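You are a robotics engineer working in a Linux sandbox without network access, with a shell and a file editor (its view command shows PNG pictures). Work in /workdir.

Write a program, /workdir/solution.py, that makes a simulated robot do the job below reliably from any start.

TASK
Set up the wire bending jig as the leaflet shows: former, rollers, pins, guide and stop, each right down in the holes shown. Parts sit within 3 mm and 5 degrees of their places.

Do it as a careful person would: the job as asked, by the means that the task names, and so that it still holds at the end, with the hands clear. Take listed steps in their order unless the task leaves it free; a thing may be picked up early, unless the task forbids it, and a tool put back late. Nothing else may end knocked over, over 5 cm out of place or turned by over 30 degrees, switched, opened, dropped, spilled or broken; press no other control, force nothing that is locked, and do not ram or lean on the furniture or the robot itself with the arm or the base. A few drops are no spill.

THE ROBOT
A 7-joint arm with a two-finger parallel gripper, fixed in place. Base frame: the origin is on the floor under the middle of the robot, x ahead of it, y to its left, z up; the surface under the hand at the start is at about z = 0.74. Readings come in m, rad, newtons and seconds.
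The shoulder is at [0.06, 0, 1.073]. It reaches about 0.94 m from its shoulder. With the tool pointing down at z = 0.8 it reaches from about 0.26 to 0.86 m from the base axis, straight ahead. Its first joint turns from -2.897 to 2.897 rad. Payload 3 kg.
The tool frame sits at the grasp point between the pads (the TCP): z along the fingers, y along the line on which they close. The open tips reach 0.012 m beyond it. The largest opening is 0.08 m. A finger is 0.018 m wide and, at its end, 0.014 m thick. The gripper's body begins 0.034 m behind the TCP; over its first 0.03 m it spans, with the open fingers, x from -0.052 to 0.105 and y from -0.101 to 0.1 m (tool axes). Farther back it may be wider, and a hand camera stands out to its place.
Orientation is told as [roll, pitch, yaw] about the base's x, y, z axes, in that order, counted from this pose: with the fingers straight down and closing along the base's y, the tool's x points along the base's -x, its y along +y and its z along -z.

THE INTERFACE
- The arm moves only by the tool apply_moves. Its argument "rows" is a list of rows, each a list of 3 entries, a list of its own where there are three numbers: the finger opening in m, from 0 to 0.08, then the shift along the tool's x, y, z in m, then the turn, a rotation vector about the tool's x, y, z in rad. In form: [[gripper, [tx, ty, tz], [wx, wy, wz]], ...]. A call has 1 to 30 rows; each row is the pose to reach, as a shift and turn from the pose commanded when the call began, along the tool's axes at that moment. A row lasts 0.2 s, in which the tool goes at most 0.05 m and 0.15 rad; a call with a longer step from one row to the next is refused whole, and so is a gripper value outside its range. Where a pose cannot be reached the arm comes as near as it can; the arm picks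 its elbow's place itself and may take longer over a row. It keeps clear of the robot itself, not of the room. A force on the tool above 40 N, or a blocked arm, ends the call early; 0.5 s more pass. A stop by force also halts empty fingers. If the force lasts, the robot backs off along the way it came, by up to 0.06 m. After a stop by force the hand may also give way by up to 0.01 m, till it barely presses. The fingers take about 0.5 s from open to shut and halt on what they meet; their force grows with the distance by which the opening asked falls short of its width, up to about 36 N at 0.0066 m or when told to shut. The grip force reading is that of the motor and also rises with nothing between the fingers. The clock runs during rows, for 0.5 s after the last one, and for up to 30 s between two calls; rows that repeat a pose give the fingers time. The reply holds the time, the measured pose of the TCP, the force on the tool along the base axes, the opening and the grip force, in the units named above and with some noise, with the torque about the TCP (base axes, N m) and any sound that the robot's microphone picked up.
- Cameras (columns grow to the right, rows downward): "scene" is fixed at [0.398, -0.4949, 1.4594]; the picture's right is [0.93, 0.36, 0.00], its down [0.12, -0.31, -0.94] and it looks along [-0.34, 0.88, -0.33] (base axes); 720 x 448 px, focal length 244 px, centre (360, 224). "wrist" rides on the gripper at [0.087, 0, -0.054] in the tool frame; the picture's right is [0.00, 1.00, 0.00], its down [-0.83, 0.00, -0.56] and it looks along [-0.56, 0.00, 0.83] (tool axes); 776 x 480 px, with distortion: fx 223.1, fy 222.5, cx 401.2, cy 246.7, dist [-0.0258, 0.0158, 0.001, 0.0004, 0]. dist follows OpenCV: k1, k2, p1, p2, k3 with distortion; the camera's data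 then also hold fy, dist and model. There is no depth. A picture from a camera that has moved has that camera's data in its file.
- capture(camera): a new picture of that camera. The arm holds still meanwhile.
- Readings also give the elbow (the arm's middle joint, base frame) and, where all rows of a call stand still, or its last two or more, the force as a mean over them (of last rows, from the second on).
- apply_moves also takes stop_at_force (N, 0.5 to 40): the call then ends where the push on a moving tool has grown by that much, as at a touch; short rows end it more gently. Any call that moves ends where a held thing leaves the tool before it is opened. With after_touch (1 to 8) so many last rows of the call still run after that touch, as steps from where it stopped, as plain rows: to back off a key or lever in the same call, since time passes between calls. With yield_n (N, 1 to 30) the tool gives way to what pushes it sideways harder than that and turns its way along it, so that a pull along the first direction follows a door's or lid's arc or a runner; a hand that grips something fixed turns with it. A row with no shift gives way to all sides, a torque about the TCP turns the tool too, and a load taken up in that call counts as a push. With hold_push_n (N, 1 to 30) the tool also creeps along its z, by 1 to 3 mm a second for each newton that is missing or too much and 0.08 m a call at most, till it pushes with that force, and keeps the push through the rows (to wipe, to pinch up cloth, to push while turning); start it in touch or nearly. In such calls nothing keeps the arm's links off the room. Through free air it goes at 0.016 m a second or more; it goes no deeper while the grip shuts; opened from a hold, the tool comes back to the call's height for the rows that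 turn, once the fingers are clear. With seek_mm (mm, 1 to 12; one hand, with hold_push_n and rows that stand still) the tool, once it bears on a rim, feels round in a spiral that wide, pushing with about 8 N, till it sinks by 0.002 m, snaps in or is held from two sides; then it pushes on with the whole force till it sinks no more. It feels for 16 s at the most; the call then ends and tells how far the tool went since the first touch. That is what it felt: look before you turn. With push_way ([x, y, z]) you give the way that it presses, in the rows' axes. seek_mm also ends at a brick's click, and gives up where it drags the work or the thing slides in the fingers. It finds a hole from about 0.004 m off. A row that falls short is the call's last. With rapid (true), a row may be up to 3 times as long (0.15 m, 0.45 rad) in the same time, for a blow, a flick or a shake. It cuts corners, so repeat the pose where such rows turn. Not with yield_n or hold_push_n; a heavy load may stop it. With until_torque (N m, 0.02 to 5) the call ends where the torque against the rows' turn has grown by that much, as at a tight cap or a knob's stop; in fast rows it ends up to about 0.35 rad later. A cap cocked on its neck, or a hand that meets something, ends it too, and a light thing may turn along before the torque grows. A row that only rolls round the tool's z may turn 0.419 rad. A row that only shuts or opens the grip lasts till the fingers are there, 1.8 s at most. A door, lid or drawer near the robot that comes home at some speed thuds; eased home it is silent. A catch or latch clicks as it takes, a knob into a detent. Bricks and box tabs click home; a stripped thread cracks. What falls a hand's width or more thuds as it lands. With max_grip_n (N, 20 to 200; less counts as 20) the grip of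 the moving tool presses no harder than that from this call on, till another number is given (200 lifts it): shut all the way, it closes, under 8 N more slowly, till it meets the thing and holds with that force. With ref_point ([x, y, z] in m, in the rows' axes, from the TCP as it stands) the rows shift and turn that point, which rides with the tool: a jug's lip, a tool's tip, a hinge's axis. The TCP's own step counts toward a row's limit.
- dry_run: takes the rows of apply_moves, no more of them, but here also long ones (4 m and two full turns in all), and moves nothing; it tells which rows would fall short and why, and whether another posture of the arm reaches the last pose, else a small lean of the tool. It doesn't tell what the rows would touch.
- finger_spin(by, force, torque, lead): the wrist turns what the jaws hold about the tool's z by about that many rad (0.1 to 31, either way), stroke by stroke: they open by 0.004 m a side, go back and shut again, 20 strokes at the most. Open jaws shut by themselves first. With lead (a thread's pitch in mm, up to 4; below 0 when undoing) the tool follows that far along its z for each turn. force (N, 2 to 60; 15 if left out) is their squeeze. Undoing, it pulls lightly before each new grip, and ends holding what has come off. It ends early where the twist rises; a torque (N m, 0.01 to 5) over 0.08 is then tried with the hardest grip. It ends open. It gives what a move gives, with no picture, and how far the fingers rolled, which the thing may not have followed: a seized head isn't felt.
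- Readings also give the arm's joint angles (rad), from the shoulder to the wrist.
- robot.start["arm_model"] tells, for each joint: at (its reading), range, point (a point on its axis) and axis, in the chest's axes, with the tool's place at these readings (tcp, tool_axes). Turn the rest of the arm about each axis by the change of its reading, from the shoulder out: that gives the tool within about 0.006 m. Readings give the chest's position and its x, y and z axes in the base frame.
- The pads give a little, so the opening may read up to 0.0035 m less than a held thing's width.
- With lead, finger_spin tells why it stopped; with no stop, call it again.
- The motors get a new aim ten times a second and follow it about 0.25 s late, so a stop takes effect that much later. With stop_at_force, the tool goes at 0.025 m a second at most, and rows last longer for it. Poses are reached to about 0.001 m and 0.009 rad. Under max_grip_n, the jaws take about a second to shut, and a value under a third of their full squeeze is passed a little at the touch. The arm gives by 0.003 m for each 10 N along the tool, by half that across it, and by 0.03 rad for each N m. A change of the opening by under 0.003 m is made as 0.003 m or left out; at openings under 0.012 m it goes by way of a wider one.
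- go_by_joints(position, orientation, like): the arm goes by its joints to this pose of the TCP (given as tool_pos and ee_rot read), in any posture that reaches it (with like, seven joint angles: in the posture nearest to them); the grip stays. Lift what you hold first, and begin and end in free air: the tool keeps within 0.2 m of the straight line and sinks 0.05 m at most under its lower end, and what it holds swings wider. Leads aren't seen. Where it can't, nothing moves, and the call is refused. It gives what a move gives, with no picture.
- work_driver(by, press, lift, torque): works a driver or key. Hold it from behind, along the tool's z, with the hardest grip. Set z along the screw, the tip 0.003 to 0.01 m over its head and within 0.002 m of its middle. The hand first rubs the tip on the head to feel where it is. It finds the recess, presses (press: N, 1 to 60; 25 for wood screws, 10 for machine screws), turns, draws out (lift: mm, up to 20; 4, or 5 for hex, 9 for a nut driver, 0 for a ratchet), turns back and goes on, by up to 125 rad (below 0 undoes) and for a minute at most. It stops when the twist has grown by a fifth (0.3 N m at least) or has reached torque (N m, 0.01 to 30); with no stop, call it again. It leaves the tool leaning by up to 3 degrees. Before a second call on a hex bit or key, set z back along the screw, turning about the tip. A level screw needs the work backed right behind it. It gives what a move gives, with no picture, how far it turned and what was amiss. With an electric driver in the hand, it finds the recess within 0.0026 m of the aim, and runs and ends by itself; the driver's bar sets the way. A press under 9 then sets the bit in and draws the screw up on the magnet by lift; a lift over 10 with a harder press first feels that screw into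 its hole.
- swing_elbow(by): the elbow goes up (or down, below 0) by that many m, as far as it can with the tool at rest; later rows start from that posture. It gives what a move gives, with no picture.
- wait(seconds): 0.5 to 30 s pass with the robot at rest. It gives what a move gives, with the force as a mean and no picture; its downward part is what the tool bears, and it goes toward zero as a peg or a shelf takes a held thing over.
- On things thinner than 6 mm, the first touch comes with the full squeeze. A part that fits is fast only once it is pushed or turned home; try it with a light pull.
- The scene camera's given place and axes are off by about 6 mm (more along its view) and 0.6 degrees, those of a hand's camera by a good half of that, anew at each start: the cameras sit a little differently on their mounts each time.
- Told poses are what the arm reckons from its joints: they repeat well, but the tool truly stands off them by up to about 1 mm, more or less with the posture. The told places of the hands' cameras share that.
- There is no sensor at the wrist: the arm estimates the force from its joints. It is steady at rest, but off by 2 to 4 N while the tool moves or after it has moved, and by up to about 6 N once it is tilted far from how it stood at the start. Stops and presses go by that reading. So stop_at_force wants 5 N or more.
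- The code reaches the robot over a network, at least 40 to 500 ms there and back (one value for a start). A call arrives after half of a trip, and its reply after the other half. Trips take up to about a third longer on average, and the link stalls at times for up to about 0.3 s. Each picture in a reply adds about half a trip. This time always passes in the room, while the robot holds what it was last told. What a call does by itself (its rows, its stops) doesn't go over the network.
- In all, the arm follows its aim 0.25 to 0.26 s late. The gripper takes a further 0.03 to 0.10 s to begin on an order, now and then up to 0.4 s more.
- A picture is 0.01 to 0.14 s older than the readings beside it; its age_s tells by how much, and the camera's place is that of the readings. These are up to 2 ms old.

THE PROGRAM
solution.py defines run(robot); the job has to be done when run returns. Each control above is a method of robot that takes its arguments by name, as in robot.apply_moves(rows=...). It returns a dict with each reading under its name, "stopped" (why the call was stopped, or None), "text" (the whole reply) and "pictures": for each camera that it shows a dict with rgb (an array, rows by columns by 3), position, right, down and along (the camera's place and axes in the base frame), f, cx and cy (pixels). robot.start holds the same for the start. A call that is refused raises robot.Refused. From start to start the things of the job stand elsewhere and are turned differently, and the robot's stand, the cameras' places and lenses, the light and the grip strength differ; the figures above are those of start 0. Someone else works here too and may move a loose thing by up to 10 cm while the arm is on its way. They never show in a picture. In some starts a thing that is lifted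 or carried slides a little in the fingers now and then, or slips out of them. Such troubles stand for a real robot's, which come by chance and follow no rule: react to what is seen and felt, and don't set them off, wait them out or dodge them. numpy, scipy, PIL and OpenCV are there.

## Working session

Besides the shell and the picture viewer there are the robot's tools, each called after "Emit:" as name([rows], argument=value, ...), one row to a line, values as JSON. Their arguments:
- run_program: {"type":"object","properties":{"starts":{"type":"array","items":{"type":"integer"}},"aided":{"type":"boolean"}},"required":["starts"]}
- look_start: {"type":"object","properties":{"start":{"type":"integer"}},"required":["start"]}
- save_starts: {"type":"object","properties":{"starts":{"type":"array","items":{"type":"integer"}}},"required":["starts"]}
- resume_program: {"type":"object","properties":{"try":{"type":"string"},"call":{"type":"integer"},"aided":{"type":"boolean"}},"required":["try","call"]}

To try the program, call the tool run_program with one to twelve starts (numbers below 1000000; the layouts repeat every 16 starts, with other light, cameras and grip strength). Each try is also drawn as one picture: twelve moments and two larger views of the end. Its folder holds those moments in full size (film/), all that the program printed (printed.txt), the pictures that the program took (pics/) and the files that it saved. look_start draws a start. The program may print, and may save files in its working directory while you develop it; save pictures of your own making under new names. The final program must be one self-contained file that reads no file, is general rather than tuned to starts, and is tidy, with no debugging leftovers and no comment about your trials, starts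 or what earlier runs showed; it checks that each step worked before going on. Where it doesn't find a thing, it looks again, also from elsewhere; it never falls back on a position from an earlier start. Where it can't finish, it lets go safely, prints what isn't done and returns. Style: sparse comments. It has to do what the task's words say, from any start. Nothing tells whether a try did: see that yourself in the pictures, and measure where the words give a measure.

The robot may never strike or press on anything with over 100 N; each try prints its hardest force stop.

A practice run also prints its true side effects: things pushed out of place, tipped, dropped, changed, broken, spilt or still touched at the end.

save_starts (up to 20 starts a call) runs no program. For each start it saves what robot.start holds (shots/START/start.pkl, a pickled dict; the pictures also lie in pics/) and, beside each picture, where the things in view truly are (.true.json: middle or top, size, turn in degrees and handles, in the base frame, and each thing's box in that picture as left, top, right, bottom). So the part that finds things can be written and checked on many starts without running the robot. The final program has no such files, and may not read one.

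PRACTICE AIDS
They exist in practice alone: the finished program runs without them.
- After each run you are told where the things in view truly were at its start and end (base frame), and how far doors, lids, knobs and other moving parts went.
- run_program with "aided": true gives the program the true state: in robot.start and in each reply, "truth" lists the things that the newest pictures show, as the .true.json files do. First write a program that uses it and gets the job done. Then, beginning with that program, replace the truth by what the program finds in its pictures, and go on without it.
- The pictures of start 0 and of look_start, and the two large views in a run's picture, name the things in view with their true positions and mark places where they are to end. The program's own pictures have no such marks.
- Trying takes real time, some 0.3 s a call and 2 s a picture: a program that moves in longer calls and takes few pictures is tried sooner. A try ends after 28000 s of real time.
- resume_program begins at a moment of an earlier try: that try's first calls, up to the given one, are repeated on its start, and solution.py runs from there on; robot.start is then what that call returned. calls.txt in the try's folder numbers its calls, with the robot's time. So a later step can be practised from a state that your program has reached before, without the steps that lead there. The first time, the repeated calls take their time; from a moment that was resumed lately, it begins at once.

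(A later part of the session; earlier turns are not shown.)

```bash
cd /workdir; cat dev/src/10_head.py dev/src/20_view.py dev/src/30_plate.py
```

```text
"""Sets up the wire bending jig: former, rollers, pins, guide and stop."""
import collections
import functools
import itertools
import math

import cv2
import numpy as np
from scipy import ndimage
from scipy.optimize import least_squares
from scipy.spatial import cKDTree
from scipy.spatial.transform import Rotation

MM = 0.001
UP = np.array([0.0, 0.0, 1.0])
TOOL_DOWN = np.diag([-1.0, 1.0, -1.0])
AMPLE = 12 * MM


class Retry(Exception):
    """A step did not work out, but the job can go on after a new look."""


# ---------------------------------------------------------------- geometry

def rot(vector):
    return Rotation.from_rotvec(vector).as_matrix()


def rotvec(matrix):
    return Rotation.from_matrix(matrix).as_rotvec()


def rot_x(angle):
    return rot([angle, 0, 0])


def rot_y(angle):
    return rot([0, angle, 0])


def rot_z(angle):
    return rot([0, 0, angle])


def pose(turn=None, place=None):
    out = np.eye(4)
    if turn is not None:
        out[:3, :3] = turn
    if place is not None:
        out[:3, 3] = place
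    return out


def inverse(T):
    return pose(T[:3, :3].T, -T[:3, :3].T @ T[:3, 3])


def moved(T, points):
    return np.asarray(points) @ T[:3, :3].T + T[:3, 3]


def shifted(T, by):
    return pose(T[:3, :3], T[:3, 3] + by)


def between(A, B, share):
    turn = rot(share * rotvec(B[:3, :3] @ A[:3, :3].T))
    return pose(turn @ A[:3, :3], A[:3, 3] + share * (B[:3, 3] - A[:3, 3]))


def apart(A, B):
    return np.linalg.norm(A[:3, 3] - B[:3, 3]), np.linalg.norm(rotvec(A[:3, :3].T @ B[:3, :3]))


def unit(vector):
    return vector / np.maximum(np.linalg.norm(vector, axis=-1, keepdims=True), 1e-12)


def turn_onto(a, b):
    axis = np.cross(a, b)
    if np.linalg.norm(axis) < 1e-9:
        return np.eye(3) if a @ b > 0 else rot(math.pi * unit(np.cross(a, [0.6, 0.8, 0.01])))
    return rot(unit(axis) * math.atan2(np.linalg.norm(axis), a @ b))


def tilt_of(T):
    return math.acos(np.clip(T[2, 2], -1, 1))


def disc(radius):
    size = 2 * int(radius) + 1
    return cv2.getStructuringElement(cv2.MORPH_ELLIPSE, (size, size))


class Box:
    """A box about a frame's origin. spare is the room that it wants round itself when it moves."""

    def __init__(self, frame, half, spare=0.0):
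        self.frame, self.half, self.spare = frame, np.array(half, float), spare

    @property
    def top(self):
        return self.frame[2, 3] + np.abs(self.frame[2, :3]) @ self.half

    def placed(self, T):
        return Box(T @ self.frame, self.half, self.spare)

    def cuts(self, origin, points, grow=0.0):
        """Whether the lines from origin to the points pass through the box."""
        back = inverse(self.frame)
        start = moved(back, origin)
        way = moved(back, points) - start
        way = np.where(np.abs(way) < 1e-12, 1e-12, way)
        a, b = (-self.half - grow - start) / way, (self.half + grow - start) / way
        enter, leave = np.minimum(a, b).max(-1), np.maximum(a, b).min(-1)
        return (enter < leave) & (leave > 0) & (enter < 1)

    def depth(self, points):
        return (self.half - np.abs(moved(inverse(self.frame), points))).min(-1)

    def holds(self, points, grow=0.0):
        return self.depth(points) >= -grow

    def lies_under(self, points, grow=0.0):
        return (np.abs(moved(inverse(self.frame), points)) <= self.half + grow)[..., :2].all(-1)


def box_between(low, high, frame=None, spare=0.0):
    low, high = np.array(low, float), np.array(high, float)
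    return Box((np.eye(4) if frame is None else frame) @ pose(None, (low + high) / 2), (high - low) / 2, spare)


def box_mm(low, high, spare, frame=None):
    return box_between(np.array(low) * MM, np.array(high) * MM, frame, spare * MM)


def box_gaps(relative, half, other_half):
    """Gaps between pairs of boxes by their separating axes; relative is the other's frame in the first's."""
    R, t = relative[:, :3, :3], relative[:, :3, 3]
    A = np.abs(R)
    faces = np.abs(t) - half - np.einsum("nij,nj->ni", A, other_half)
    other_faces = np.abs(np.einsum("nij,ni->nj", R, t)) - other_half - np.einsum("nij,ni->nj", A, half)
    b, c = [1, 2, 0], [2, 0, 1]
    edges = (np.abs(t[:, c, None] * R[:, b] - t[:, b, None] * R[:, c])
             - half[:, b, None] * A[:, c] - half[:, c, None] * A[:, b]
             - other_half[:, None, b] * A[:, :, c] - other_half[:, None, c] * A[:, :, b])
    edges = np.where(A < 0.999, edges / np.sqrt(np.maximum(1 - R ** 2, 1e-6)), -1)
    return np.max([faces.max(1), other_faces.max(1), edges.max((1, 2))], 0)


def slack(frames, boxes, obstacles):
    """For each frame, the room that the boxes on it have beyond their spare, up to AMPLE."""
    frames = np.reshape(frames, (-1, 4, 4))
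    least = np.full(len(frames), AMPLE)
    if not (len(frames) and obstacles):
        return least
    backs = np.array([inverse(box.frame) for box in obstacles])
    halves = np.array([box.half for box in obstacles])
    for box in boxes:
        placed = frames @ box.frame
        middles = np.einsum("oij,nj->noi", backs[:, :3], placed[:, :, 3])
        away = np.linalg.norm(np.maximum(np.abs(middles) - halves, 0), axis=-1)
        k, near = np.nonzero(away < np.linalg.norm(box.half) + box.spare + AMPLE)
        if len(k):
            gaps = box_gaps(backs[near] @ placed[k], halves[near], np.tile(box.half, (len(k), 1)))
            np.minimum.at(least, k, gaps - box.spare)
    return least


def finger_boxes(opening):
    half = opening / 2 / MM
    right = [box_mm([-9, half, -6], [9, half + 14.5, 12], 1.5),
             box_mm([-10, -3.5, -23], [10, 3.5, 0], 2, pose(rot_x(0.62), np.array([0, half + 11.5, -5]) * MM)),
             box_mm([-10.5, half + 13, -36], [10.5, half + 28, -23], 2.5)]
    return right + [box.placed(pose(rot_z(math.pi))) for box in right]


PALM = [box_mm([-20, -102, -62], [20, 102, -34], 4), box_mm([-30, -102, -115], [30, 102, -62], 4)]
HAND_BODY = PALM + [box_mm([-53, -17, -84], [-20, 17, -45], 4),
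                    box_mm([-14, -15, -26], [14, 15, 1], 5, pose(rot_y(-0.597), np.array([84, 0, -54]) * MM)),
                    box_mm([30, -7, -100], [80, 7, -68], 5),
                    box_mm([-44, -92, -160], [44, 44, -112], 6),
                    box_mm([-50, -50, -290], [50, 50, -160], 8)]


# ---------------------------------------------------------------- cameras

MATERIALS = ["unseen", "other", "orange", "brass", "green", "blue", "red", "wood", "bench", "paper"]


def sample(image, uv):
    """Values of the image at pixel positions of any array shape."""
    flat = np.asarray(uv, np.float32).reshape(-1, 2)
    count = len(flat)
    grid = np.zeros((max(1, math.ceil(count / 1024)) * 1024, 2), np.float32)
    grid[:count] = np.clip(flat, -50, 5000)
    out = cv2.remap(image, grid.reshape(-1, 1024, 2), None, cv2.INTER_LINEAR, borderMode=cv2.BORDER_REPLICATE)
    return out.reshape((-1,) + image.shape[2:])[:count].reshape(np.shape(uv)[:-1] + image.shape[2:])


def chroma(colour):
    return np.log((colour[..., ::2] + 4) / (colour[..., 1:2] + 4))


def ramp(value, zero, one):
    return np.clip((value - zero) / (one - zero), 0, 1)


class Mount:
    """The hand camera: its told place on the tool, how far it truly sits off that, its colour cast."""

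    def __init__(self, told):
        self.told = told
        self.grey = np.zeros(2, np.float32)
        self.bench = np.zeros(2, np.float32)
        self.error = np.zeros(6)
        self.doubt = 6 * MM
        self.masks = {}

    def offset(self):
        return pose(rot(self.error[3:]), self.error[:3])

    def settle(self, error):
        self.error, self.doubt, self.masks = error, 1.2 * MM, {}


def camera_frame(picture):
    u, _, vt = np.linalg.svd(np.array([picture["right"], picture["down"], picture["along"]], float).T)
    return pose(u @ vt, picture["position"])


class View:
    def __init__(self, picture, mount, opening):
        self.rgb = np.ascontiguousarray(picture["rgb"][..., :3])
        self.image = self.rgb.astype(np.float32)
        self.told = camera_frame(picture)
        self.mount, self.opening = mount, opening
        self.tool = self.told @ inverse(mount.told)
        self.focal = np.array([picture["f"], picture.get("fy", picture["f"])], float)
        self.centre = np.array([picture["cx"], picture["cy"]], float)
        self.dist = np.array(picture.get("dist", np.zeros(5)), float)
        self.nudge = np.eye(4)
        self.colours = self.classed = None

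    @property
    def frame(self):
        return self.told @ self.mount.offset() @ self.nudge

    def project(self, points, frame=None):
        local = moved(inverse(self.frame if frame is None else frame), points)
        depth = np.maximum(local[..., 2], 1e-3)
        x, y = np.clip(local[..., 0] / depth, -3, 3), np.clip(local[..., 1] / depth, -3, 3)
        k1, k2, p1, p2, k3 = self.dist
        r = x * x + y * y
        gain = 1 + r * (k1 + r * (k2 + r * k3))
        u = x * gain + 2 * p1 * x * y + p2 * (r + 2 * x * x)
        v = y * gain + p1 * (r + 2 * y * y) + 2 * p2 * x * y
        return np.stack([u, v], -1) * self.focal + self.centre

    def rays(self, uv):
        matrix = np.array([[self.focal[0], 0, self.centre[0]], [0, self.focal[1], self.centre[1]], [0, 0, 1]])
        flat = cv2.undistortPoints(np.asarray(uv, float).reshape(-1, 1, 2), matrix, self.dist)[:, 0]
        return unit(np.column_stack([flat, np.ones(len(flat))])) @ self.frame[:3, :3].T

    def onto_level(self, uv, height):
        eye, rays = self.frame[:3, 3], self.rays(uv)
        return eye + rays * ((height - eye[2]) / np.minimum(rays[:, 2], -1e-3))[:, None]

    @property
    def free(self):
        """Pixels that the hand does not cover."""
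        key = round(self.opening / (2 * MM))
        if key not in self.mount.masks:
            rows, columns = self.rgb.shape[:2]
            uv = np.stack(np.meshgrid(np.arange(0, columns, 2) + 0.5, np.arange(0, rows, 2) + 0.5), -1)
            eye = self.frame[:3, 3]
            ends = eye + 0.3 * self.rays(uv)
            covered = np.zeros(len(ends), bool)
            for box in finger_boxes(self.opening) + PALM:
                covered |= box.placed(self.tool).cuts(eye, ends, self.mount.doubt + MM)
            free = cv2.resize((~covered).reshape(uv.shape[:2]).astype(np.uint8), (columns, rows),
                              interpolation=cv2.INTER_NEAREST)
            free[:3], free[-3:], free[:, :3], free[:, -3:] = 0, 0, 0, 0
            self.mount.masks[key] = free
        return self.mount.masks[key]

    def colour(self, name):
        """How much each pixel looks like that material, from 0 to 1."""
        if self.colours is None:
            smooth = cv2.GaussianBlur(self.image, (0, 0), 0.8)
            red, blue = np.moveaxis(chroma(smooth) - self.mount.grey, -1, 0)
            off_red, off_blue = red - self.mount.bench[0], blue - self.mount.bench[1]
            hue = -blue / np.maximum(red, 0.05)
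            shade = ramp(smooth[..., 1], 100, 50)
            veil = cv2.GaussianBlur(off_blue - off_red, (0, 0), 1.5)
            found = {
                "orange": ramp(red - 0.06 * shade, 0.46, 0.6) * ramp(hue, 0.45, 0.65) * ramp(hue, 2.4, 1.9),
                "brass": ramp(blue + 0.14 * shade, -0.44, -0.68) * ramp(hue, 1.75, 2.35) * ramp(red, 0.02, 0.14),
                "green": ramp(red, -0.12, -0.36) * ramp(blue, -0.1, -0.3),
                "blue": ramp(blue - red, 0.2, 0.55) * ramp(blue, -0.02, 0.12),
                "red": ramp(red, 0.45, 0.68) * ramp(hue, 0.65, 0.45),
                "wood": ramp(off_red, 0.05, 0.11) * ramp(red, 0.56, 0.46) * ramp(hue, 2.3, 1.7) * ramp(hue, 0.3, 0.45),
                "bench": (ramp(np.abs(off_red), 0.085, 0.055) * ramp(veil, 0.09, 0.04)
                          * ramp(off_blue + 0.12 * shade, -0.36, -0.24)),
                "paper": ramp(np.hypot(red - 0.05, blue + 0.04), 0.15, 0.09),
            }
            self.colours = {key: (255 * value).astype(np.uint8) for key, value in found.items()}
        return self.colours[name]

    @property
    def labels(self):
        """Each pixel's material as its number in MATERIALS."""
        if self.classed is None:
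            levels = np.array([np.full_like(self.free, 110)] + [self.colour(name) for name in MATERIALS[2:]])
            self.classed = (levels.argmax(0) + 1).astype(np.uint8) * self.free
        return self.classed

    def lookup(self, image, uv):
        rows, columns = image.shape[:2]
        return image[np.clip(np.rint(uv[..., 1]), 0, rows - 1).astype(int),
                     np.clip(np.rint(uv[..., 0]), 0, columns - 1).astype(int)]

    def shows(self, points):
        return self.lookup(self.free, self.project(points)) > 0


# ---------------------------------------------------------------- the plate

PITCH = 25 * MM
HOLE_RADIUS = 5 * MM
PLATE_THICKNESS = 20.5 * MM
BENCH_GUESS = 0.74
HALF_TURN = pose(rot_z(math.pi))
HOLES = np.array([[(column - 4) * PITCH, (2 - row) * PITCH, 0] for column in range(9) for row in range(5)])
PAINTED_BOW = np.array([[-93, 6, 0], [-93, -6, 0], [-90, 14, 0], [-90, -14, 0], [-62, 34, 0], [-62, -34, 0],
                        [-83, 25, 0], [-83, -25, 0], [-38, 34, 0], [-38, -34, 0]]) * MM


def level_grid(low, high, step, height):
    xs, ys = np.arange(low[0], high[0], step), np.arange(low[1], high[1], step)
    return np.stack(np.meshgrid(xs, ys, [height], indexing="ij"), -1)[:, :, 0]


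def dark_spots(view, height):
    """Hole-sized dark spots on the level at that height."""
    eye = view.frame[:3, 3]
    step = 1.25 * MM
    grid = level_grid(eye[:2] - 0.55, eye[:2] + 0.55, step, height)
    uv = view.project(grid)
    grey = np.log(sample(view.image, uv).mean(-1) + 8)
    seen = cv2.erode(view.lookup(view.free, uv), disc(6))
    smooth = cv2.GaussianBlur(grey, (0, 0), 1.2)
    depth = (cv2.morphologyEx(smooth, cv2.MORPH_CLOSE, disc(6)) - smooth) * seen
    depth = cv2.GaussianBlur(depth, (0, 0), 1.5)
    peaks = (depth == cv2.dilate(depth, disc(7))) & (depth > 0.15)
    return grid[peaks]


def find_plate(view):
    """The plate's frame as this one picture shows it, or None if too few holes bear it out."""
    height = BENCH_GUESS + PLATE_THICKNESS
    spots = dark_spots(view, height)[:, :2]
    gaps = np.linalg.norm(spots[:, None] - spots[None], axis=-1)
    near = np.abs(gaps - PITCH) < 3.5 * MM
    cells = np.stack(np.meshgrid(range(-8, 9), range(-8, 9), indexing="ij"), -1)
    best, most = None, 25
    for seed in np.argsort(-near.sum(1))[:40]:
        if near[seed].sum() < 3:
            break
        ways = spots[near[seed]] - spots[seed]
        yaw = np.angle(np.exp(4j * np.arctan2(ways[:, 1], ways[:, 0])).sum()) / 4
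        affine = np.vstack([PITCH * rot_z(yaw)[:2, :2].T, spots[seed]])
        for reach in (1.5, 2.5, 4.5, 8.5):
            steps = (spots - affine[2]) @ np.linalg.pinv(affine[:2])
            whole = np.rint(steps).astype(int)
            good = (np.abs(steps - whole).max(1) < 0.16) & (np.abs(steps).max(1) < reach)
            design = np.column_stack([whole[good], np.ones(good.sum())])
            if np.linalg.matrix_rank(design) == 3:
                affine = np.linalg.lstsq(design, spots[good], rcond=None)[0]
        if np.abs(np.linalg.svd(affine[:2])[1] / PITCH - 1).max() > 0.15:
            continue
        places = np.insert(cells @ affine[:2] + affine[2], 2, height, axis=-1)
        worth = -0.3 * view.shows(places)
        worth[tuple(whole[good].T + 8)] = 1
        for way, size in zip(affine, ((9, 5), (5, 9))):
            counts = ndimage.convolve(worth, np.ones(size), mode="constant")
            if counts.max() > most:
                best, most = pose(rot_z(math.atan2(way[1], way[0])), places.reshape(-1, 3)[counts.argmax()]), counts.max()
    return best


def measure_holes(view, plate):
    """Which holes show clearly in the view, and the pixels of their middles."""
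    centres = moved(plate, HOLES)
    angles = np.arange(24) * math.pi / 12
    ways = np.column_stack([np.cos(angles), np.sin(angles), 0 * angles])
    grey = view.image.mean(-1)
    radii = np.arange(2, 8.1, 0.25) * MM
    for _ in range(3):
        profile = sample(grey, view.project(centres[:, None, None] + ways[:, None] * radii[:, None]))
        slope = ndimage.gaussian_filter1d(profile, 2, axis=-1, order=1, mode="nearest")
        weight = np.maximum(slope - 0.5 * slope.max(-1, keepdims=True), 0) + 1e-9
        edge = (weight * radii).sum(-1) / weight.sum(-1)
        outside, inside = profile[..., -3:].mean(-1), profile[..., :3].mean(-1)
        level = np.median(outside, -1, keepdims=True)
        usable = (outside > 1.2 * inside + 2) & (np.abs(profile.max(-1) / (level + 1) - 1) < 0.3)
        design = np.column_stack([ways[:, :2], np.ones(len(ways))])
        trust = usable + 1e-6
        for _ in range(4):
            normal = np.einsum("ha,ai,aj->hij", trust, design, design)
            fit = np.linalg.solve(normal, np.einsum("ha,ai,ha->hi", trust, design, edge)[..., None])[..., 0]
            miss = edge - fit @ design.T
            trust = usable / (1 + (miss / (0.3 * MM)) ** 2) + 1e-6
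        centres = centres + np.column_stack([np.clip(fit[:, :2], -2 * MM, 2 * MM), np.zeros(len(fit))])
    clear = ((usable & (np.abs(miss) < 0.5 * MM)).sum(1) >= 17) & (np.abs(fit[:, 2] - HOLE_RADIUS) < 0.9 * MM)
    clear &= view.shows(centres[:, None] + 7 * MM * ways[::3]).all(1)
    return np.flatnonzero(clear), view.project(centres[clear])


def calibrate(views, guesses, mount, height, height_doubt):
    """Fits the camera's mounting error and the plate's frame to the holes; guesses are that frame in each view."""
    def frame_of(values):
        return pose(rot_z(values[3]), values[:3])

    def misses(values):
        offset = pose(rot(values[7:10]), values[4:7])
        holes = moved(frame_of(values), HOLES)
        out = [[(values[2] - height) / height_doubt], values[4:7] / (4 * MM), values[7:10] / 0.008, values[10:] / wobble]
        for view, (which, uv), nudge in zip(views, seen, values[10:].reshape(-1, 6)):
            frame = view.told @ offset @ pose(rot(nudge[3:]), nudge[:3])
            out.append((view.project(holes[which], frame) - uv).ravel() / 0.25)
        return np.concatenate(out)

    plate = guesses[0]
    guesses = [min(T, T @ HALF_TURN, key=lambda option: apart(option, plate)[1]) for T in guesses]
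    wobble = np.tile([0.25 * MM] * 3 + [0.001] * 3, len(views))
    values = np.concatenate([plate[:3, 3], [math.atan2(plate[1, 0], plate[0, 0])], mount.error, 0 * wobble])
    for loss in ("linear", "soft_l1"):
        seen = [measure_holes(view, guess) for view, guess in zip(views, guesses)]
        dbg('holes', [len(which) for which, _ in seen])  #D
        if sum(len(which) >= 12 for which, _ in seen) < 3:
            raise Retry("too few of the plate's holes are in view")
        fit = least_squares(misses, values, loss=loss, f_scale=2, x_scale=MM)
        values, plate = fit.x, frame_of(fit.x)
        guesses = [plate] * len(views)
        mount.settle(values[4:10])
    if np.median(np.abs(fit.fun)) > 2:
        raise Retry("the pictures of the plate do not agree")
    paint = [0.0, 0.0]
    for view in views:
        for k, frame in enumerate((plate, plate @ HALF_TURN)):
            points = moved(frame, PAINTED_BOW)[:, None] + np.array([[0, 0, 0], [4, 4, 0], [-4, -4, 0]]) * MM
            grey = np.log(sample(view.image, view.project(points)).mean(-1) + 8)
            paint[k] += ((grey[:, 0] - grey[:, 1:].max(1)) * view.shows(points).all(1)).clip(0, 0.5).sum()
    return plate if paint[0] >= paint[1] else plate @ HALF_TURN


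def align(view, plate):
    """Corrects the view's place by the holes that it shows."""
    def misses(values):
        frame = told @ pose(rot(values[3:]), values[:3])
        return np.concatenate([(view.project(holes, frame) - uv).ravel() / 0.25, values[:3] / (0.5 * MM), values[3:] / 0.002])

    told = view.frame
    which, uv = measure_holes(view, plate)
    holes = moved(plate, HOLES[which])
    if len(which) >= 6:
        values = least_squares(misses, np.zeros(6), loss="soft_l1", f_scale=2, x_scale=MM).x
        view.nudge = pose(rot(values[3:]), values[:3])
    dbg('align', len(which), view.nudge[:3, 3] * 1000, rotvec(view.nudge[:3, :3]))  #D


def learn_colours(views, plate, mount):
    """Takes the plate as grey, and what mostly lies round it as the bench's colour."""
    def median(points):
        return np.median(np.concatenate([chroma(sample(view.image, view.project(points)))[view.shows(points)]
                                         for view in views]), 0)

    around = level_grid([-0.15, -0.15], [0.15, 0.1], 5 * MM, -PLATE_THICKNESS).reshape(-1, 3)
    around = around[(np.abs(around[:, 0]) > 0.135) | (np.abs(around[:, 1]) > 0.09)]
    mount.grey = median(moved(plate, HOLES + [PITCH / 2, PITCH / 2, 0]))
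    mount.bench = median(moved(plate, around)) - mount.grey
```

```bash
cd /workdir; cat dev/src/40_parts.py dev/src/45_fit.py
```

```text
# ---------------------------------------------------------------- the parts

PEG_LENGTH = 13.5 * MM
PEG_RADIUS = 4.4 * MM


def circle(radius, x=0.0, sides=32):
    angles = np.arange(sides) * 2 * math.pi / sides
    return np.column_stack([x + radius * np.cos(angles), radius * np.sin(angles)])


def oblong(x0, x1, half):
    return np.array([[x0, -half], [x1, -half], [x1, half], [x0, half]], float)


class Piece:
    """A convex outline (mm) drawn out between two heights over the part's underside."""

    def __init__(self, outline, bottom, top, colour):
        self.outline, self.bottom, self.top, self.colour = outline * MM, bottom * MM, top * MM, colour
        self.corners = np.vstack([np.column_stack([self.outline, np.full(len(outline), z)])
                                  for z in (self.bottom, self.top)])
        edges = np.roll(self.outline, -1, 0) - self.outline
        self.normals = unit(edges[:, ::-1] * [1, -1])
        self.offsets = (self.normals * self.outline).sum(1)

    def distance(self, points):
        side = (points[..., :2] @ self.normals.T - self.offsets).max(-1)
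        return np.maximum(side, np.maximum(self.bottom - points[..., 2], points[..., 2] - self.top))

    def boxes(self):
        """Boxes that together enclose the piece."""
        low, high = self.outline.min(0), self.outline.max(0)
        if np.ptp(self.offsets) > 0.1 * MM:
            return [box_between([*low, self.bottom], [*high, self.top], spare=2 * MM)]
        radius = self.offsets[0]
        return [box_between([-radius, -0.58 * radius, self.bottom], [radius, 0.58 * radius, self.top],
                            pose(rot_z(k * math.pi / 3), [*(low + high) / 2, 0]), 2 * MM) for k in range(3)]

    def skin(self, step):
        ring = np.vstack([a + np.outer(np.linspace(0, 1, math.ceil(np.linalg.norm(b - a) / step), False), b - a)
                          for a, b in zip(self.outline, np.roll(self.outline, -1, 0))])
        flat = level_grid(self.outline.min(0), self.outline.max(0), step, 0).reshape(-1, 3)
        flat = flat[(flat[:, :2] @ self.normals.T < self.offsets).all(1)]
        heights = np.linspace(self.bottom, self.top, math.ceil((self.top - self.bottom) / step) + 1)
        return np.vstack([np.column_stack([ring, np.full(len(ring), z)]) for z in heights]
                         + [flat + self.bottom * UP, flat + self.top * UP])


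class Kind:
    def __init__(self, name, colour, pieces, pegs, symmetry, places):
        self.name, self.colour, self.symmetry = name, colour, symmetry
        self.pegs = np.array([[x * MM, 0, 0] for x in pegs])
        self.pieces = pieces + [Piece(circle(PEG_RADIUS / MM, x, 12), -PEG_LENGTH / MM, 0, "steel") for x in pegs]
        self.places = [pose(rot_z(math.radians(turn)), [u * MM, v * MM, 0]) for u, v, turn in places]
        self.painted = np.vstack([piece.corners for piece in pieces if piece.colour == colour])
        self.corners = np.vstack([piece.corners for piece in self.pieces])
        self.middle = (self.painted.min(0) + self.painted.max(0)) / 2
        self.radius = np.linalg.norm(self.painted - self.middle, axis=1).max()
        self.top = self.corners[:, 2].max()
        self.boxes = [box for piece in self.pieces for box in piece.boxes()]
        self.skin = np.vstack([piece.skin(3.5 * MM) for piece in self.pieces])

    def distance(self, points):
        return np.min([piece.distance(points) for piece in self.pieces], 0)

    def alike(self, T, step=15):
        """The poses in which the part looks the same."""
        angles = {"round": range(0, 360, step), "twofold": (0, 180), "none": (0,)}[self.symmetry]
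        return [T @ pose(rot_z(math.radians(angle))) for angle in angles]

    def nearest_alike(self, T, near):
        if self.symmetry == "round":
            return pose(turn_onto(near[:3, 2], T[:3, 2]) @ near[:3, :3], T[:3, 3])
        return min(self.alike(T), key=lambda option: apart(option, near)[1])


BOW = np.array([[-30.5, 0], [-29.8, -7.5], [-28, -14.5], [-25.2, -21], [-21.7, -26.3], [-18, -30.3], [-15, -31.9],
                [-12, -32.3], [21.8, -32.3]])

# Places: along the plate, across it (mm from its middle hole) and the turn, as the leaflet's top view shows them.
FORMER = Kind("former", "orange", [Piece(np.vstack([BOW, BOW[:0:-1] * [1, -1]]), 0.4, 12.6, "orange"),
                                   Piece(circle(10.8), 12.6, 34, "black")], (-12.5, 12.5), "none", [(-62.5, 0, 0)])
ROLLER = Kind("roller", "brass", [Piece(circle(15.3), 0.2, 14.4, "brass"), Piece(circle(7.85), 14.4, 34.2, "brass")],
              (0,), "round", [(-25, 50, 0), (-25, -50, 0)])
PIN = Kind("pin", "green", [Piece(circle(7.3), -0.3, 34.3, "green")], (0,), "round", [(25, 25, 0), (25, -25, 0)])
GUIDE = Kind("guide", "blue", [Piece(oblong(-21.7, 21.7, 9.6), -0.4, 4, "blue"),
                               Piece(oblong(-21.7, -3.2, 9.6), 4, 28.8, "blue"),
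                               Piece(oblong(3.2, 21.7, 9.6), 4, 28.8, "blue")],
             (-12.5, 12.5), "twofold", [(75, 37.5, 90)])
STOP = Kind("stop", "red", [Piece(oblong(-21.7, 21.7, 9.6), 0, 28.8, "red")],
            (-12.5, 12.5), "twofold", [(100, -37.5, 90)])
KINDS = [FORMER, ROLLER, PIN, GUIDE, STOP]


# ---------------------------------------------------------------- fitting a part to pictures

def outlines(kind, T, view):
    """Each piece's outline in the picture as (piece, points, pixels), the farthest piece first."""
    eye = moved(inverse(T), view.frame[:3, 3])[2]
    out = []
    for piece in sorted(kind.pieces, key=lambda piece: -max(piece.bottom - eye, eye - piece.top, 0)):
        points = moved(T, piece.corners)
        uv = view.project(points)
        hull = cv2.convexHull(uv.astype(np.float32), returnPoints=False)[:, 0]
        out.append((piece, points[hull], uv[hull]))
    return out


def depth_inside(polygon, uv):
    normals = unit((np.roll(polygon, -1, 0) - polygon)[:, ::-1] * [1, -1])
    return ((normals * polygon).sum(1) - uv @ normals.T).min(-1)


def unhidden(view, points, blockers):
    seen = view.shows(points)
    eye = view.frame[:3, 3]
    for box in blockers:
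        seen &= ~box.cuts(eye, points + 1.5 * MM * unit(eye - points), -0.3 * MM)
    return seen


def contour(kind, T, view, blockers, spacing=2.0):
    """Points on the edge of the part's coloured area, their pixels and outward normals."""
    shapes = outlines(kind, T, view)
    found = []
    for k, (piece, points, uv) in enumerate(shapes):
        if piece.colour == "steel" or len(uv) < 3:
            continue
        edges = np.roll(uv, -1, 0) - uv
        lengths = np.linalg.norm(edges, axis=1) + 1e-9
        ends = np.cumsum(lengths)
        at = np.arange(spacing / 2, ends[-1], spacing)
        side = np.searchsorted(ends, at)
        share = (1 - (ends[side] - at) / lengths[side])[:, None]
        spots = points[side] + share * (np.roll(points, -1, 0) - points)[side]
        pixels = view.project(spots)
        normals = unit(edges[side, ::-1] * [1, -1])
        own = piece.colour == kind.colour
        keep = np.ones(len(spots), bool)
        for j, (other, _, polygon) in enumerate(shapes):
            if j == k or len(polygon) < 3:
                continue
            if own and (other.colour == kind.colour or j > k):
                keep &= depth_inside(polygon, pixels + 3 * normals) < -0.5
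                keep &= depth_inside(polygon, pixels) < -0.5
            elif not own and other.colour == kind.colour:
                keep &= (depth_inside(polygon, pixels + 3 * normals) > 1) & (j < k)
        found.append((spots[keep], pixels[keep], normals[keep] * (1 if own else -1)))
    if not found:
        return np.zeros((0, 3)), np.zeros((0, 2)), np.zeros((0, 2))
    spots, pixels, normals = (np.vstack(column) for column in zip(*found))
    keep = unhidden(view, spots, blockers)
    return spots[keep], pixels[keep], normals[keep]


def find_edges(kind, view, pixels, normals, reach):
    """How far along each normal the colour's edge truly lies (pixels), and how clear it is."""
    steps = np.arange(-2 * (reach + 4), 2 * (reach + 4) + 1) / 2
    lines = pixels[:, None] + normals[:, None] * steps[:, None]
    known = view.lookup(view.free, lines) > 0
    level = sample(view.colour(kind.colour), lines) / 255.0
    fall = -ndimage.correlate1d(level, np.sign(np.arange(-6, 7)) / 6, axis=1, mode="nearest")
    fall *= ndimage.minimum_filter1d(known, 9, axis=1) & (np.abs(steps) <= reach)
    best = (fall * (1 - 0.3 * (steps / reach) ** 2)).argmax(1)
    clear = ramp(fall[np.arange(len(best)), best], 0.25, 0.6)
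    if reach > 3:
        return steps[best], clear
    slope = ndimage.gaussian_filter1d(sample(view.image, lines), 1.2, axis=1, order=1, mode="nearest")
    slope = np.linalg.norm(slope, axis=-1)
    at = steps[best]
    for width in (1.5, 1.2):
        weight = slope ** 3 * np.exp(-0.5 * ((steps - at[:, None]) / width) ** 2) + 1e-9
        at = (weight * steps).sum(1) / weight.sum(1)
    return at, clear * ramp(np.abs(at - steps[best]), 2.5, 1.5)


def refine(kind, T, views, blockers, reaches=(8, 5, 3, 3), prior=None):
    """Moves the part until its outline lies on the pictures' edges.

    prior is (pose, weights): a pose to stay near and a 6 x 6 matrix that weighs its shift and turn.
    Gives the pose and the share of the outline that found its edge."""
    agree = 0.0
    for reach in reaches:
        centre = moved(T, kind.middle)
        rows, misses, weights = [], [], []
        for view in views:
            spots, pixels, normals = contour(kind, T, view, blockers)
            if len(spots):
                miss, clear = find_edges(kind, view, pixels, normals, reach)
                nudged = view.project(spots[:, None] + np.eye(3) * 1e-4) - pixels[:, None]
                pull = (nudged * normals[:, None]).sum(-1) / 1e-4
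                rows.append(np.hstack([pull, np.cross(spots - centre, pull)]))
                misses.append(miss)
                weights.append(clear)
        if not rows:
            return T, 0.0
        rows, misses, weights = np.vstack(rows), np.concatenate(misses), np.concatenate(weights)
        stiff, pulled = np.diag([1e5] * 3 + [30.0] * 3), np.zeros(6)
        if prior is not None:
            near = kind.nearest_alike(prior[0], T)
            gap = np.concatenate([moved(near, kind.middle) - centre, rotvec(near[:3, :3] @ T[:3, :3].T)])
            stiff, pulled = stiff + prior[1], prior[1] @ gap
        step = np.zeros(6)
        for scale in (reach, reach / 2, max(0.4, reach / 6), max(0.4, reach / 6)):
            trust = weights / (1 + ((misses - rows @ step) / scale) ** 2)
            step = np.linalg.solve((rows.T * trust) @ rows + stiff, (rows.T * trust) @ misses + pulled)
        turn = rot(step[3:])
        T = pose(turn @ T[:3, :3], centre + step[:3] + turn @ (T[:3, 3] - centre))
        agree = np.mean((weights > 0.3) & (np.abs(misses - rows @ step) < 1.0))
    return T, agree


def overlap(kind, T, view, blockers):
    """Pixel counts: foreseen in the part's colour, of those truly so, and of that colour just outside."""
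    shapes = outlines(kind, T, view)
    corners = np.vstack([uv for _, _, uv in shapes])
    low = np.maximum(corners.min(0) - 8, 0).astype(int)
    high = np.minimum(corners.max(0) + 9, view.rgb.shape[1::-1]).astype(int)
    if (high - low < 3).any():
        return np.zeros(3)
    window = np.s_[low[1]:high[1], low[0]:high[0]]
    own = np.zeros(high[::-1] - low[::-1], np.uint8)
    for piece, _, uv in shapes:
        cv2.fillConvexPoly(own, np.rint((uv - low) * 16).astype(np.int32), int(piece.colour == kind.colour), shift=4)
    known = view.free[window] > 0
    for other in KINDS:
        if other is not kind and {other, kind} != {FORMER, STOP}:
            known &= cv2.dilate(view.colour(other.colour)[window], disc(1)) < 160
    if blockers:
        points = moved(T, kind.skin)
        hidden = np.zeros_like(own)
        for u, v in view.project(points[~unhidden(view, points, blockers)]) - low:
            cv2.circle(hidden, (int(u), int(v)), 3, 1, -1)
    colour = view.colour(kind.colour)[window] / 255.0
    if blockers:
        known &= (hidden == 0) | (colour > 0.5)
    inside = known & (cv2.erode(own, disc(1)) > 0)
    outside = known & (cv2.dilate(own, disc(6)) > 0) & (cv2.dilate(own, disc(1)) == 0)
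    return np.array([inside.sum(), colour[inside].sum(), colour[outside].sum()])


def match(kind, T, views, blockers):
    """How well the part's foreseen area and the area of its colour agree, from 0 to 1."""
    foreseen, found, spilt = np.sum([overlap(kind, T, view, blockers) for view in views], 0)
    return found / (foreseen + spilt + 20)


def peg_evidence(kind, T, views, blockers):
    """Above 0 where something stands out at the pegs' places, below 0 where nothing does."""
    total = 0.0
    for view in views:
        bodies = [(piece, uv) for piece, _, uv in outlines(kind, T, view) if piece.colour != "steel" and len(uv) > 2]
        eye = view.frame[:3, 3]
        behind = moved(inverse(T), eye)[2] > 0
        for peg in kind.pegs:
            axis = moved(T, peg - np.outer([3, 5, 7, 9], UP) * MM)
            across = unit(np.cross(T[:3, 2], axis - eye))
            points = axis[:, None] + across[:, None] * np.array([-7, -6, -3, -1.5, 0, 1.5, 3, 6, 7])[:, None] * MM
            uv = view.project(points)
            seen = unhidden(view, points, blockers).all(1)
            for _, polygon in bodies if behind else []:
                seen &= (depth_inside(polygon, uv) < -1).all(1)
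            colour = np.log(sample(view.image, uv) + 10)
            flanks = np.stack([colour[:, :2].mean(1), colour[:, -2:].mean(1)], 1)
            change = colour[:, 2:-2, None] - flanks[:, None]
            shading = change.mean(-1, keepdims=True)
            contrast = (np.abs(shading[..., 0]) + 4 * np.abs(change - shading).max(-1)).min(-1).mean(-1)
            total += (np.minimum(contrast, 0.7) - 0.3)[seen].sum()
    return total / (4 * len(kind.pegs) * len(views))


def trial_turns(kind):
    if kind.symmetry == "round":
        heights = np.linspace(1, -1, 300)
        return np.array([rot_z(2.39996 * k) @ rot_y(math.acos(z)) for k, z in enumerate(heights)])
    return np.concatenate([Rotation.random(5000, random_state=0).as_matrix(),
                           [rot_z(math.radians(a)) @ rot_x(b * math.pi / 2) for a in range(0, 360, 10) for b in (0, 1)]])


def first_guesses(kind, centre, views, count):
    """Poses whose extent in sixteen directions of each picture fits the coloured patch at that place."""
    angles = np.arange(16) * math.pi / 8
    ways = np.column_stack([np.cos(angles), np.sin(angles)])
    pulls, extents = [], []
    for view in views:
        pixel = view.project(centre)
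        slope = (view.project(centre + np.eye(3) * MM) - pixel) / MM
        size = np.linalg.norm(slope, 2)
        rows, columns = np.nonzero((view.colour(kind.colour) > 128) & (view.free > 0))
        spots = np.column_stack([columns, rows])
        spots = spots[np.linalg.norm(spots - pixel, axis=1) < size * (kind.radius + 10 * MM)]
        if len(spots) < 12:
            continue
        patch = np.zeros(np.ptp(spots, axis=0) + 1, np.uint8)
        index = tuple((spots - spots.min(0)).T)
        patch[index] = 1
        groups = cv2.connectedComponents(cv2.dilate(patch, disc(2)))[1][index]
        closeness = np.exp(-(np.linalg.norm(spots - pixel, axis=1) / (0.6 * size * kind.radius)) ** 2)
        spots = spots[groups == np.bincount(groups, closeness).argmax()]
        reach = (spots - pixel) @ ways.T
        whole = view.lookup(view.free, spots[reach.argmax(0)] + 3 * ways) > 0
        pulls.append((ways @ slope.T)[whole] / size)
        extents.append((reach.max(0) + 0.5)[whole] / size)
    if not pulls:
        return []
    pulls, extents = np.vstack(pulls), np.concatenate(extents)
    turns = trial_turns(kind)
    corners = (kind.painted - kind.middle).astype(np.float32)
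    gaps = np.vstack([extents - ((pulls @ some).astype(np.float32) @ corners.T).max(-1)
                      for some in np.array_split(turns, 20)])
    shifts = gaps @ pulls @ np.linalg.inv(pulls.T @ pulls + 0.02 * np.eye(3))
    cost = np.abs(gaps - shifts @ pulls.T).mean(1)
    guesses = []
    for k in np.argsort(cost)[:400]:
        T = pose(turns[k], centre + shifts[k] - turns[k] @ kind.middle)
        if all(apart(kind.nearest_alike(T, other), other)[1] > 0.5 for other in guesses):
            guesses.append(T)
            if len(guesses) == count:
                break
    return guesses


def upended(kind, T):
    return T @ pose(None, kind.middle) @ pose(rot_x(math.pi)) @ pose(None, -kind.middle)


def trust(kind, T, axes, pivot, shifts, turns, sags=()):
    """A prior for refine: the part is at T, give or take shifts along the axes (mm), turns about the pivot, and sags."""
    lever = np.eye(6)
    lever[:3, 3:] = np.cross(moved(T, kind.middle) - pivot, np.eye(3))
    spread = lever @ np.kron(np.eye(2), axes) @ np.diag([*np.array(shifts) * MM, *turns])
    doubt = spread @ spread.T
    for sag in sags:
        doubt[:3, :3] += np.outer(sag, sag)
    return T, np.linalg.inv(doubt)


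def levelled(kind, T):
    """The pose set flat, if the part nearly rests on one of its faces."""
    up, centre = T[2, :3], moved(T, kind.middle)
    faces = [unit(up * [1, 1, 0]), UP, -UP] if kind.symmetry == "round" else [*np.eye(3), *-np.eye(3)]
    face = max(faces, key=lambda face: face @ up)
    if face @ up < math.cos(math.radians(7)):
        return None
    return pose(turn_onto(T[:3, :3] @ face, UP), centre) @ pose(None, -centre) @ T


def locate(kind, centre, views, blockers, scene, hints=(), count=8):
    """The part's likeliest pose near that place, and how well the pictures and the floor bear it out."""
    def rate(T, agree):
        points = moved(T, kind.skin)
        solid = points[(kind.skin[:, 2] >= 0) | (tilt_of(T) > 0.5)]
        sunk = max(scene.level - points[:, 2].min(), *(box.depth(solid).max() for box in scene.blocks)) - 2.5 * MM
        afloat = (points[:, 2] - scene.floor(points)).min() - 3 * MM
        buried = max([box.holds(points, -2 * MM).mean() for box in scene.leaflets] + [0])
        fit = match(kind, T, views, blockers) - 25 * max(sunk, afloat, 0) - 2 * buried - 0.8 * max(0.45 - agree, 0)
        return fit + 0.15 * peg_evidence(kind, T, views, blockers), fit, T

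    rough = [refine(kind, T, views, blockers, (8, 5, 4))[0]
             for T in list(hints) + first_guesses(kind, centre, views, count)]
    rough += [upended(kind, T) for T in rough if kind is not ROLLER]
    ranked = sorted((rate(T, 1) for T in rough), key=lambda entry: -entry[0])
    fine = [rate(*refine(kind, T, views, blockers, (4, 3, 3, 3))) for _, _, T in ranked[:3]]
    if not fine:
        return None, 0.0
    _, fit, T = max(fine, key=lambda entry: entry[0])
    flat = levelled(kind, T)
    if flat is not None:
        prior = trust(kind, flat, np.eye(3), moved(flat, kind.middle), (3, 3, 3), (1e-4, 1e-4, 0.1))
        T = refine(kind, flat, views, blockers, (4, 3, 3), prior)[0]
    return T, fit
```

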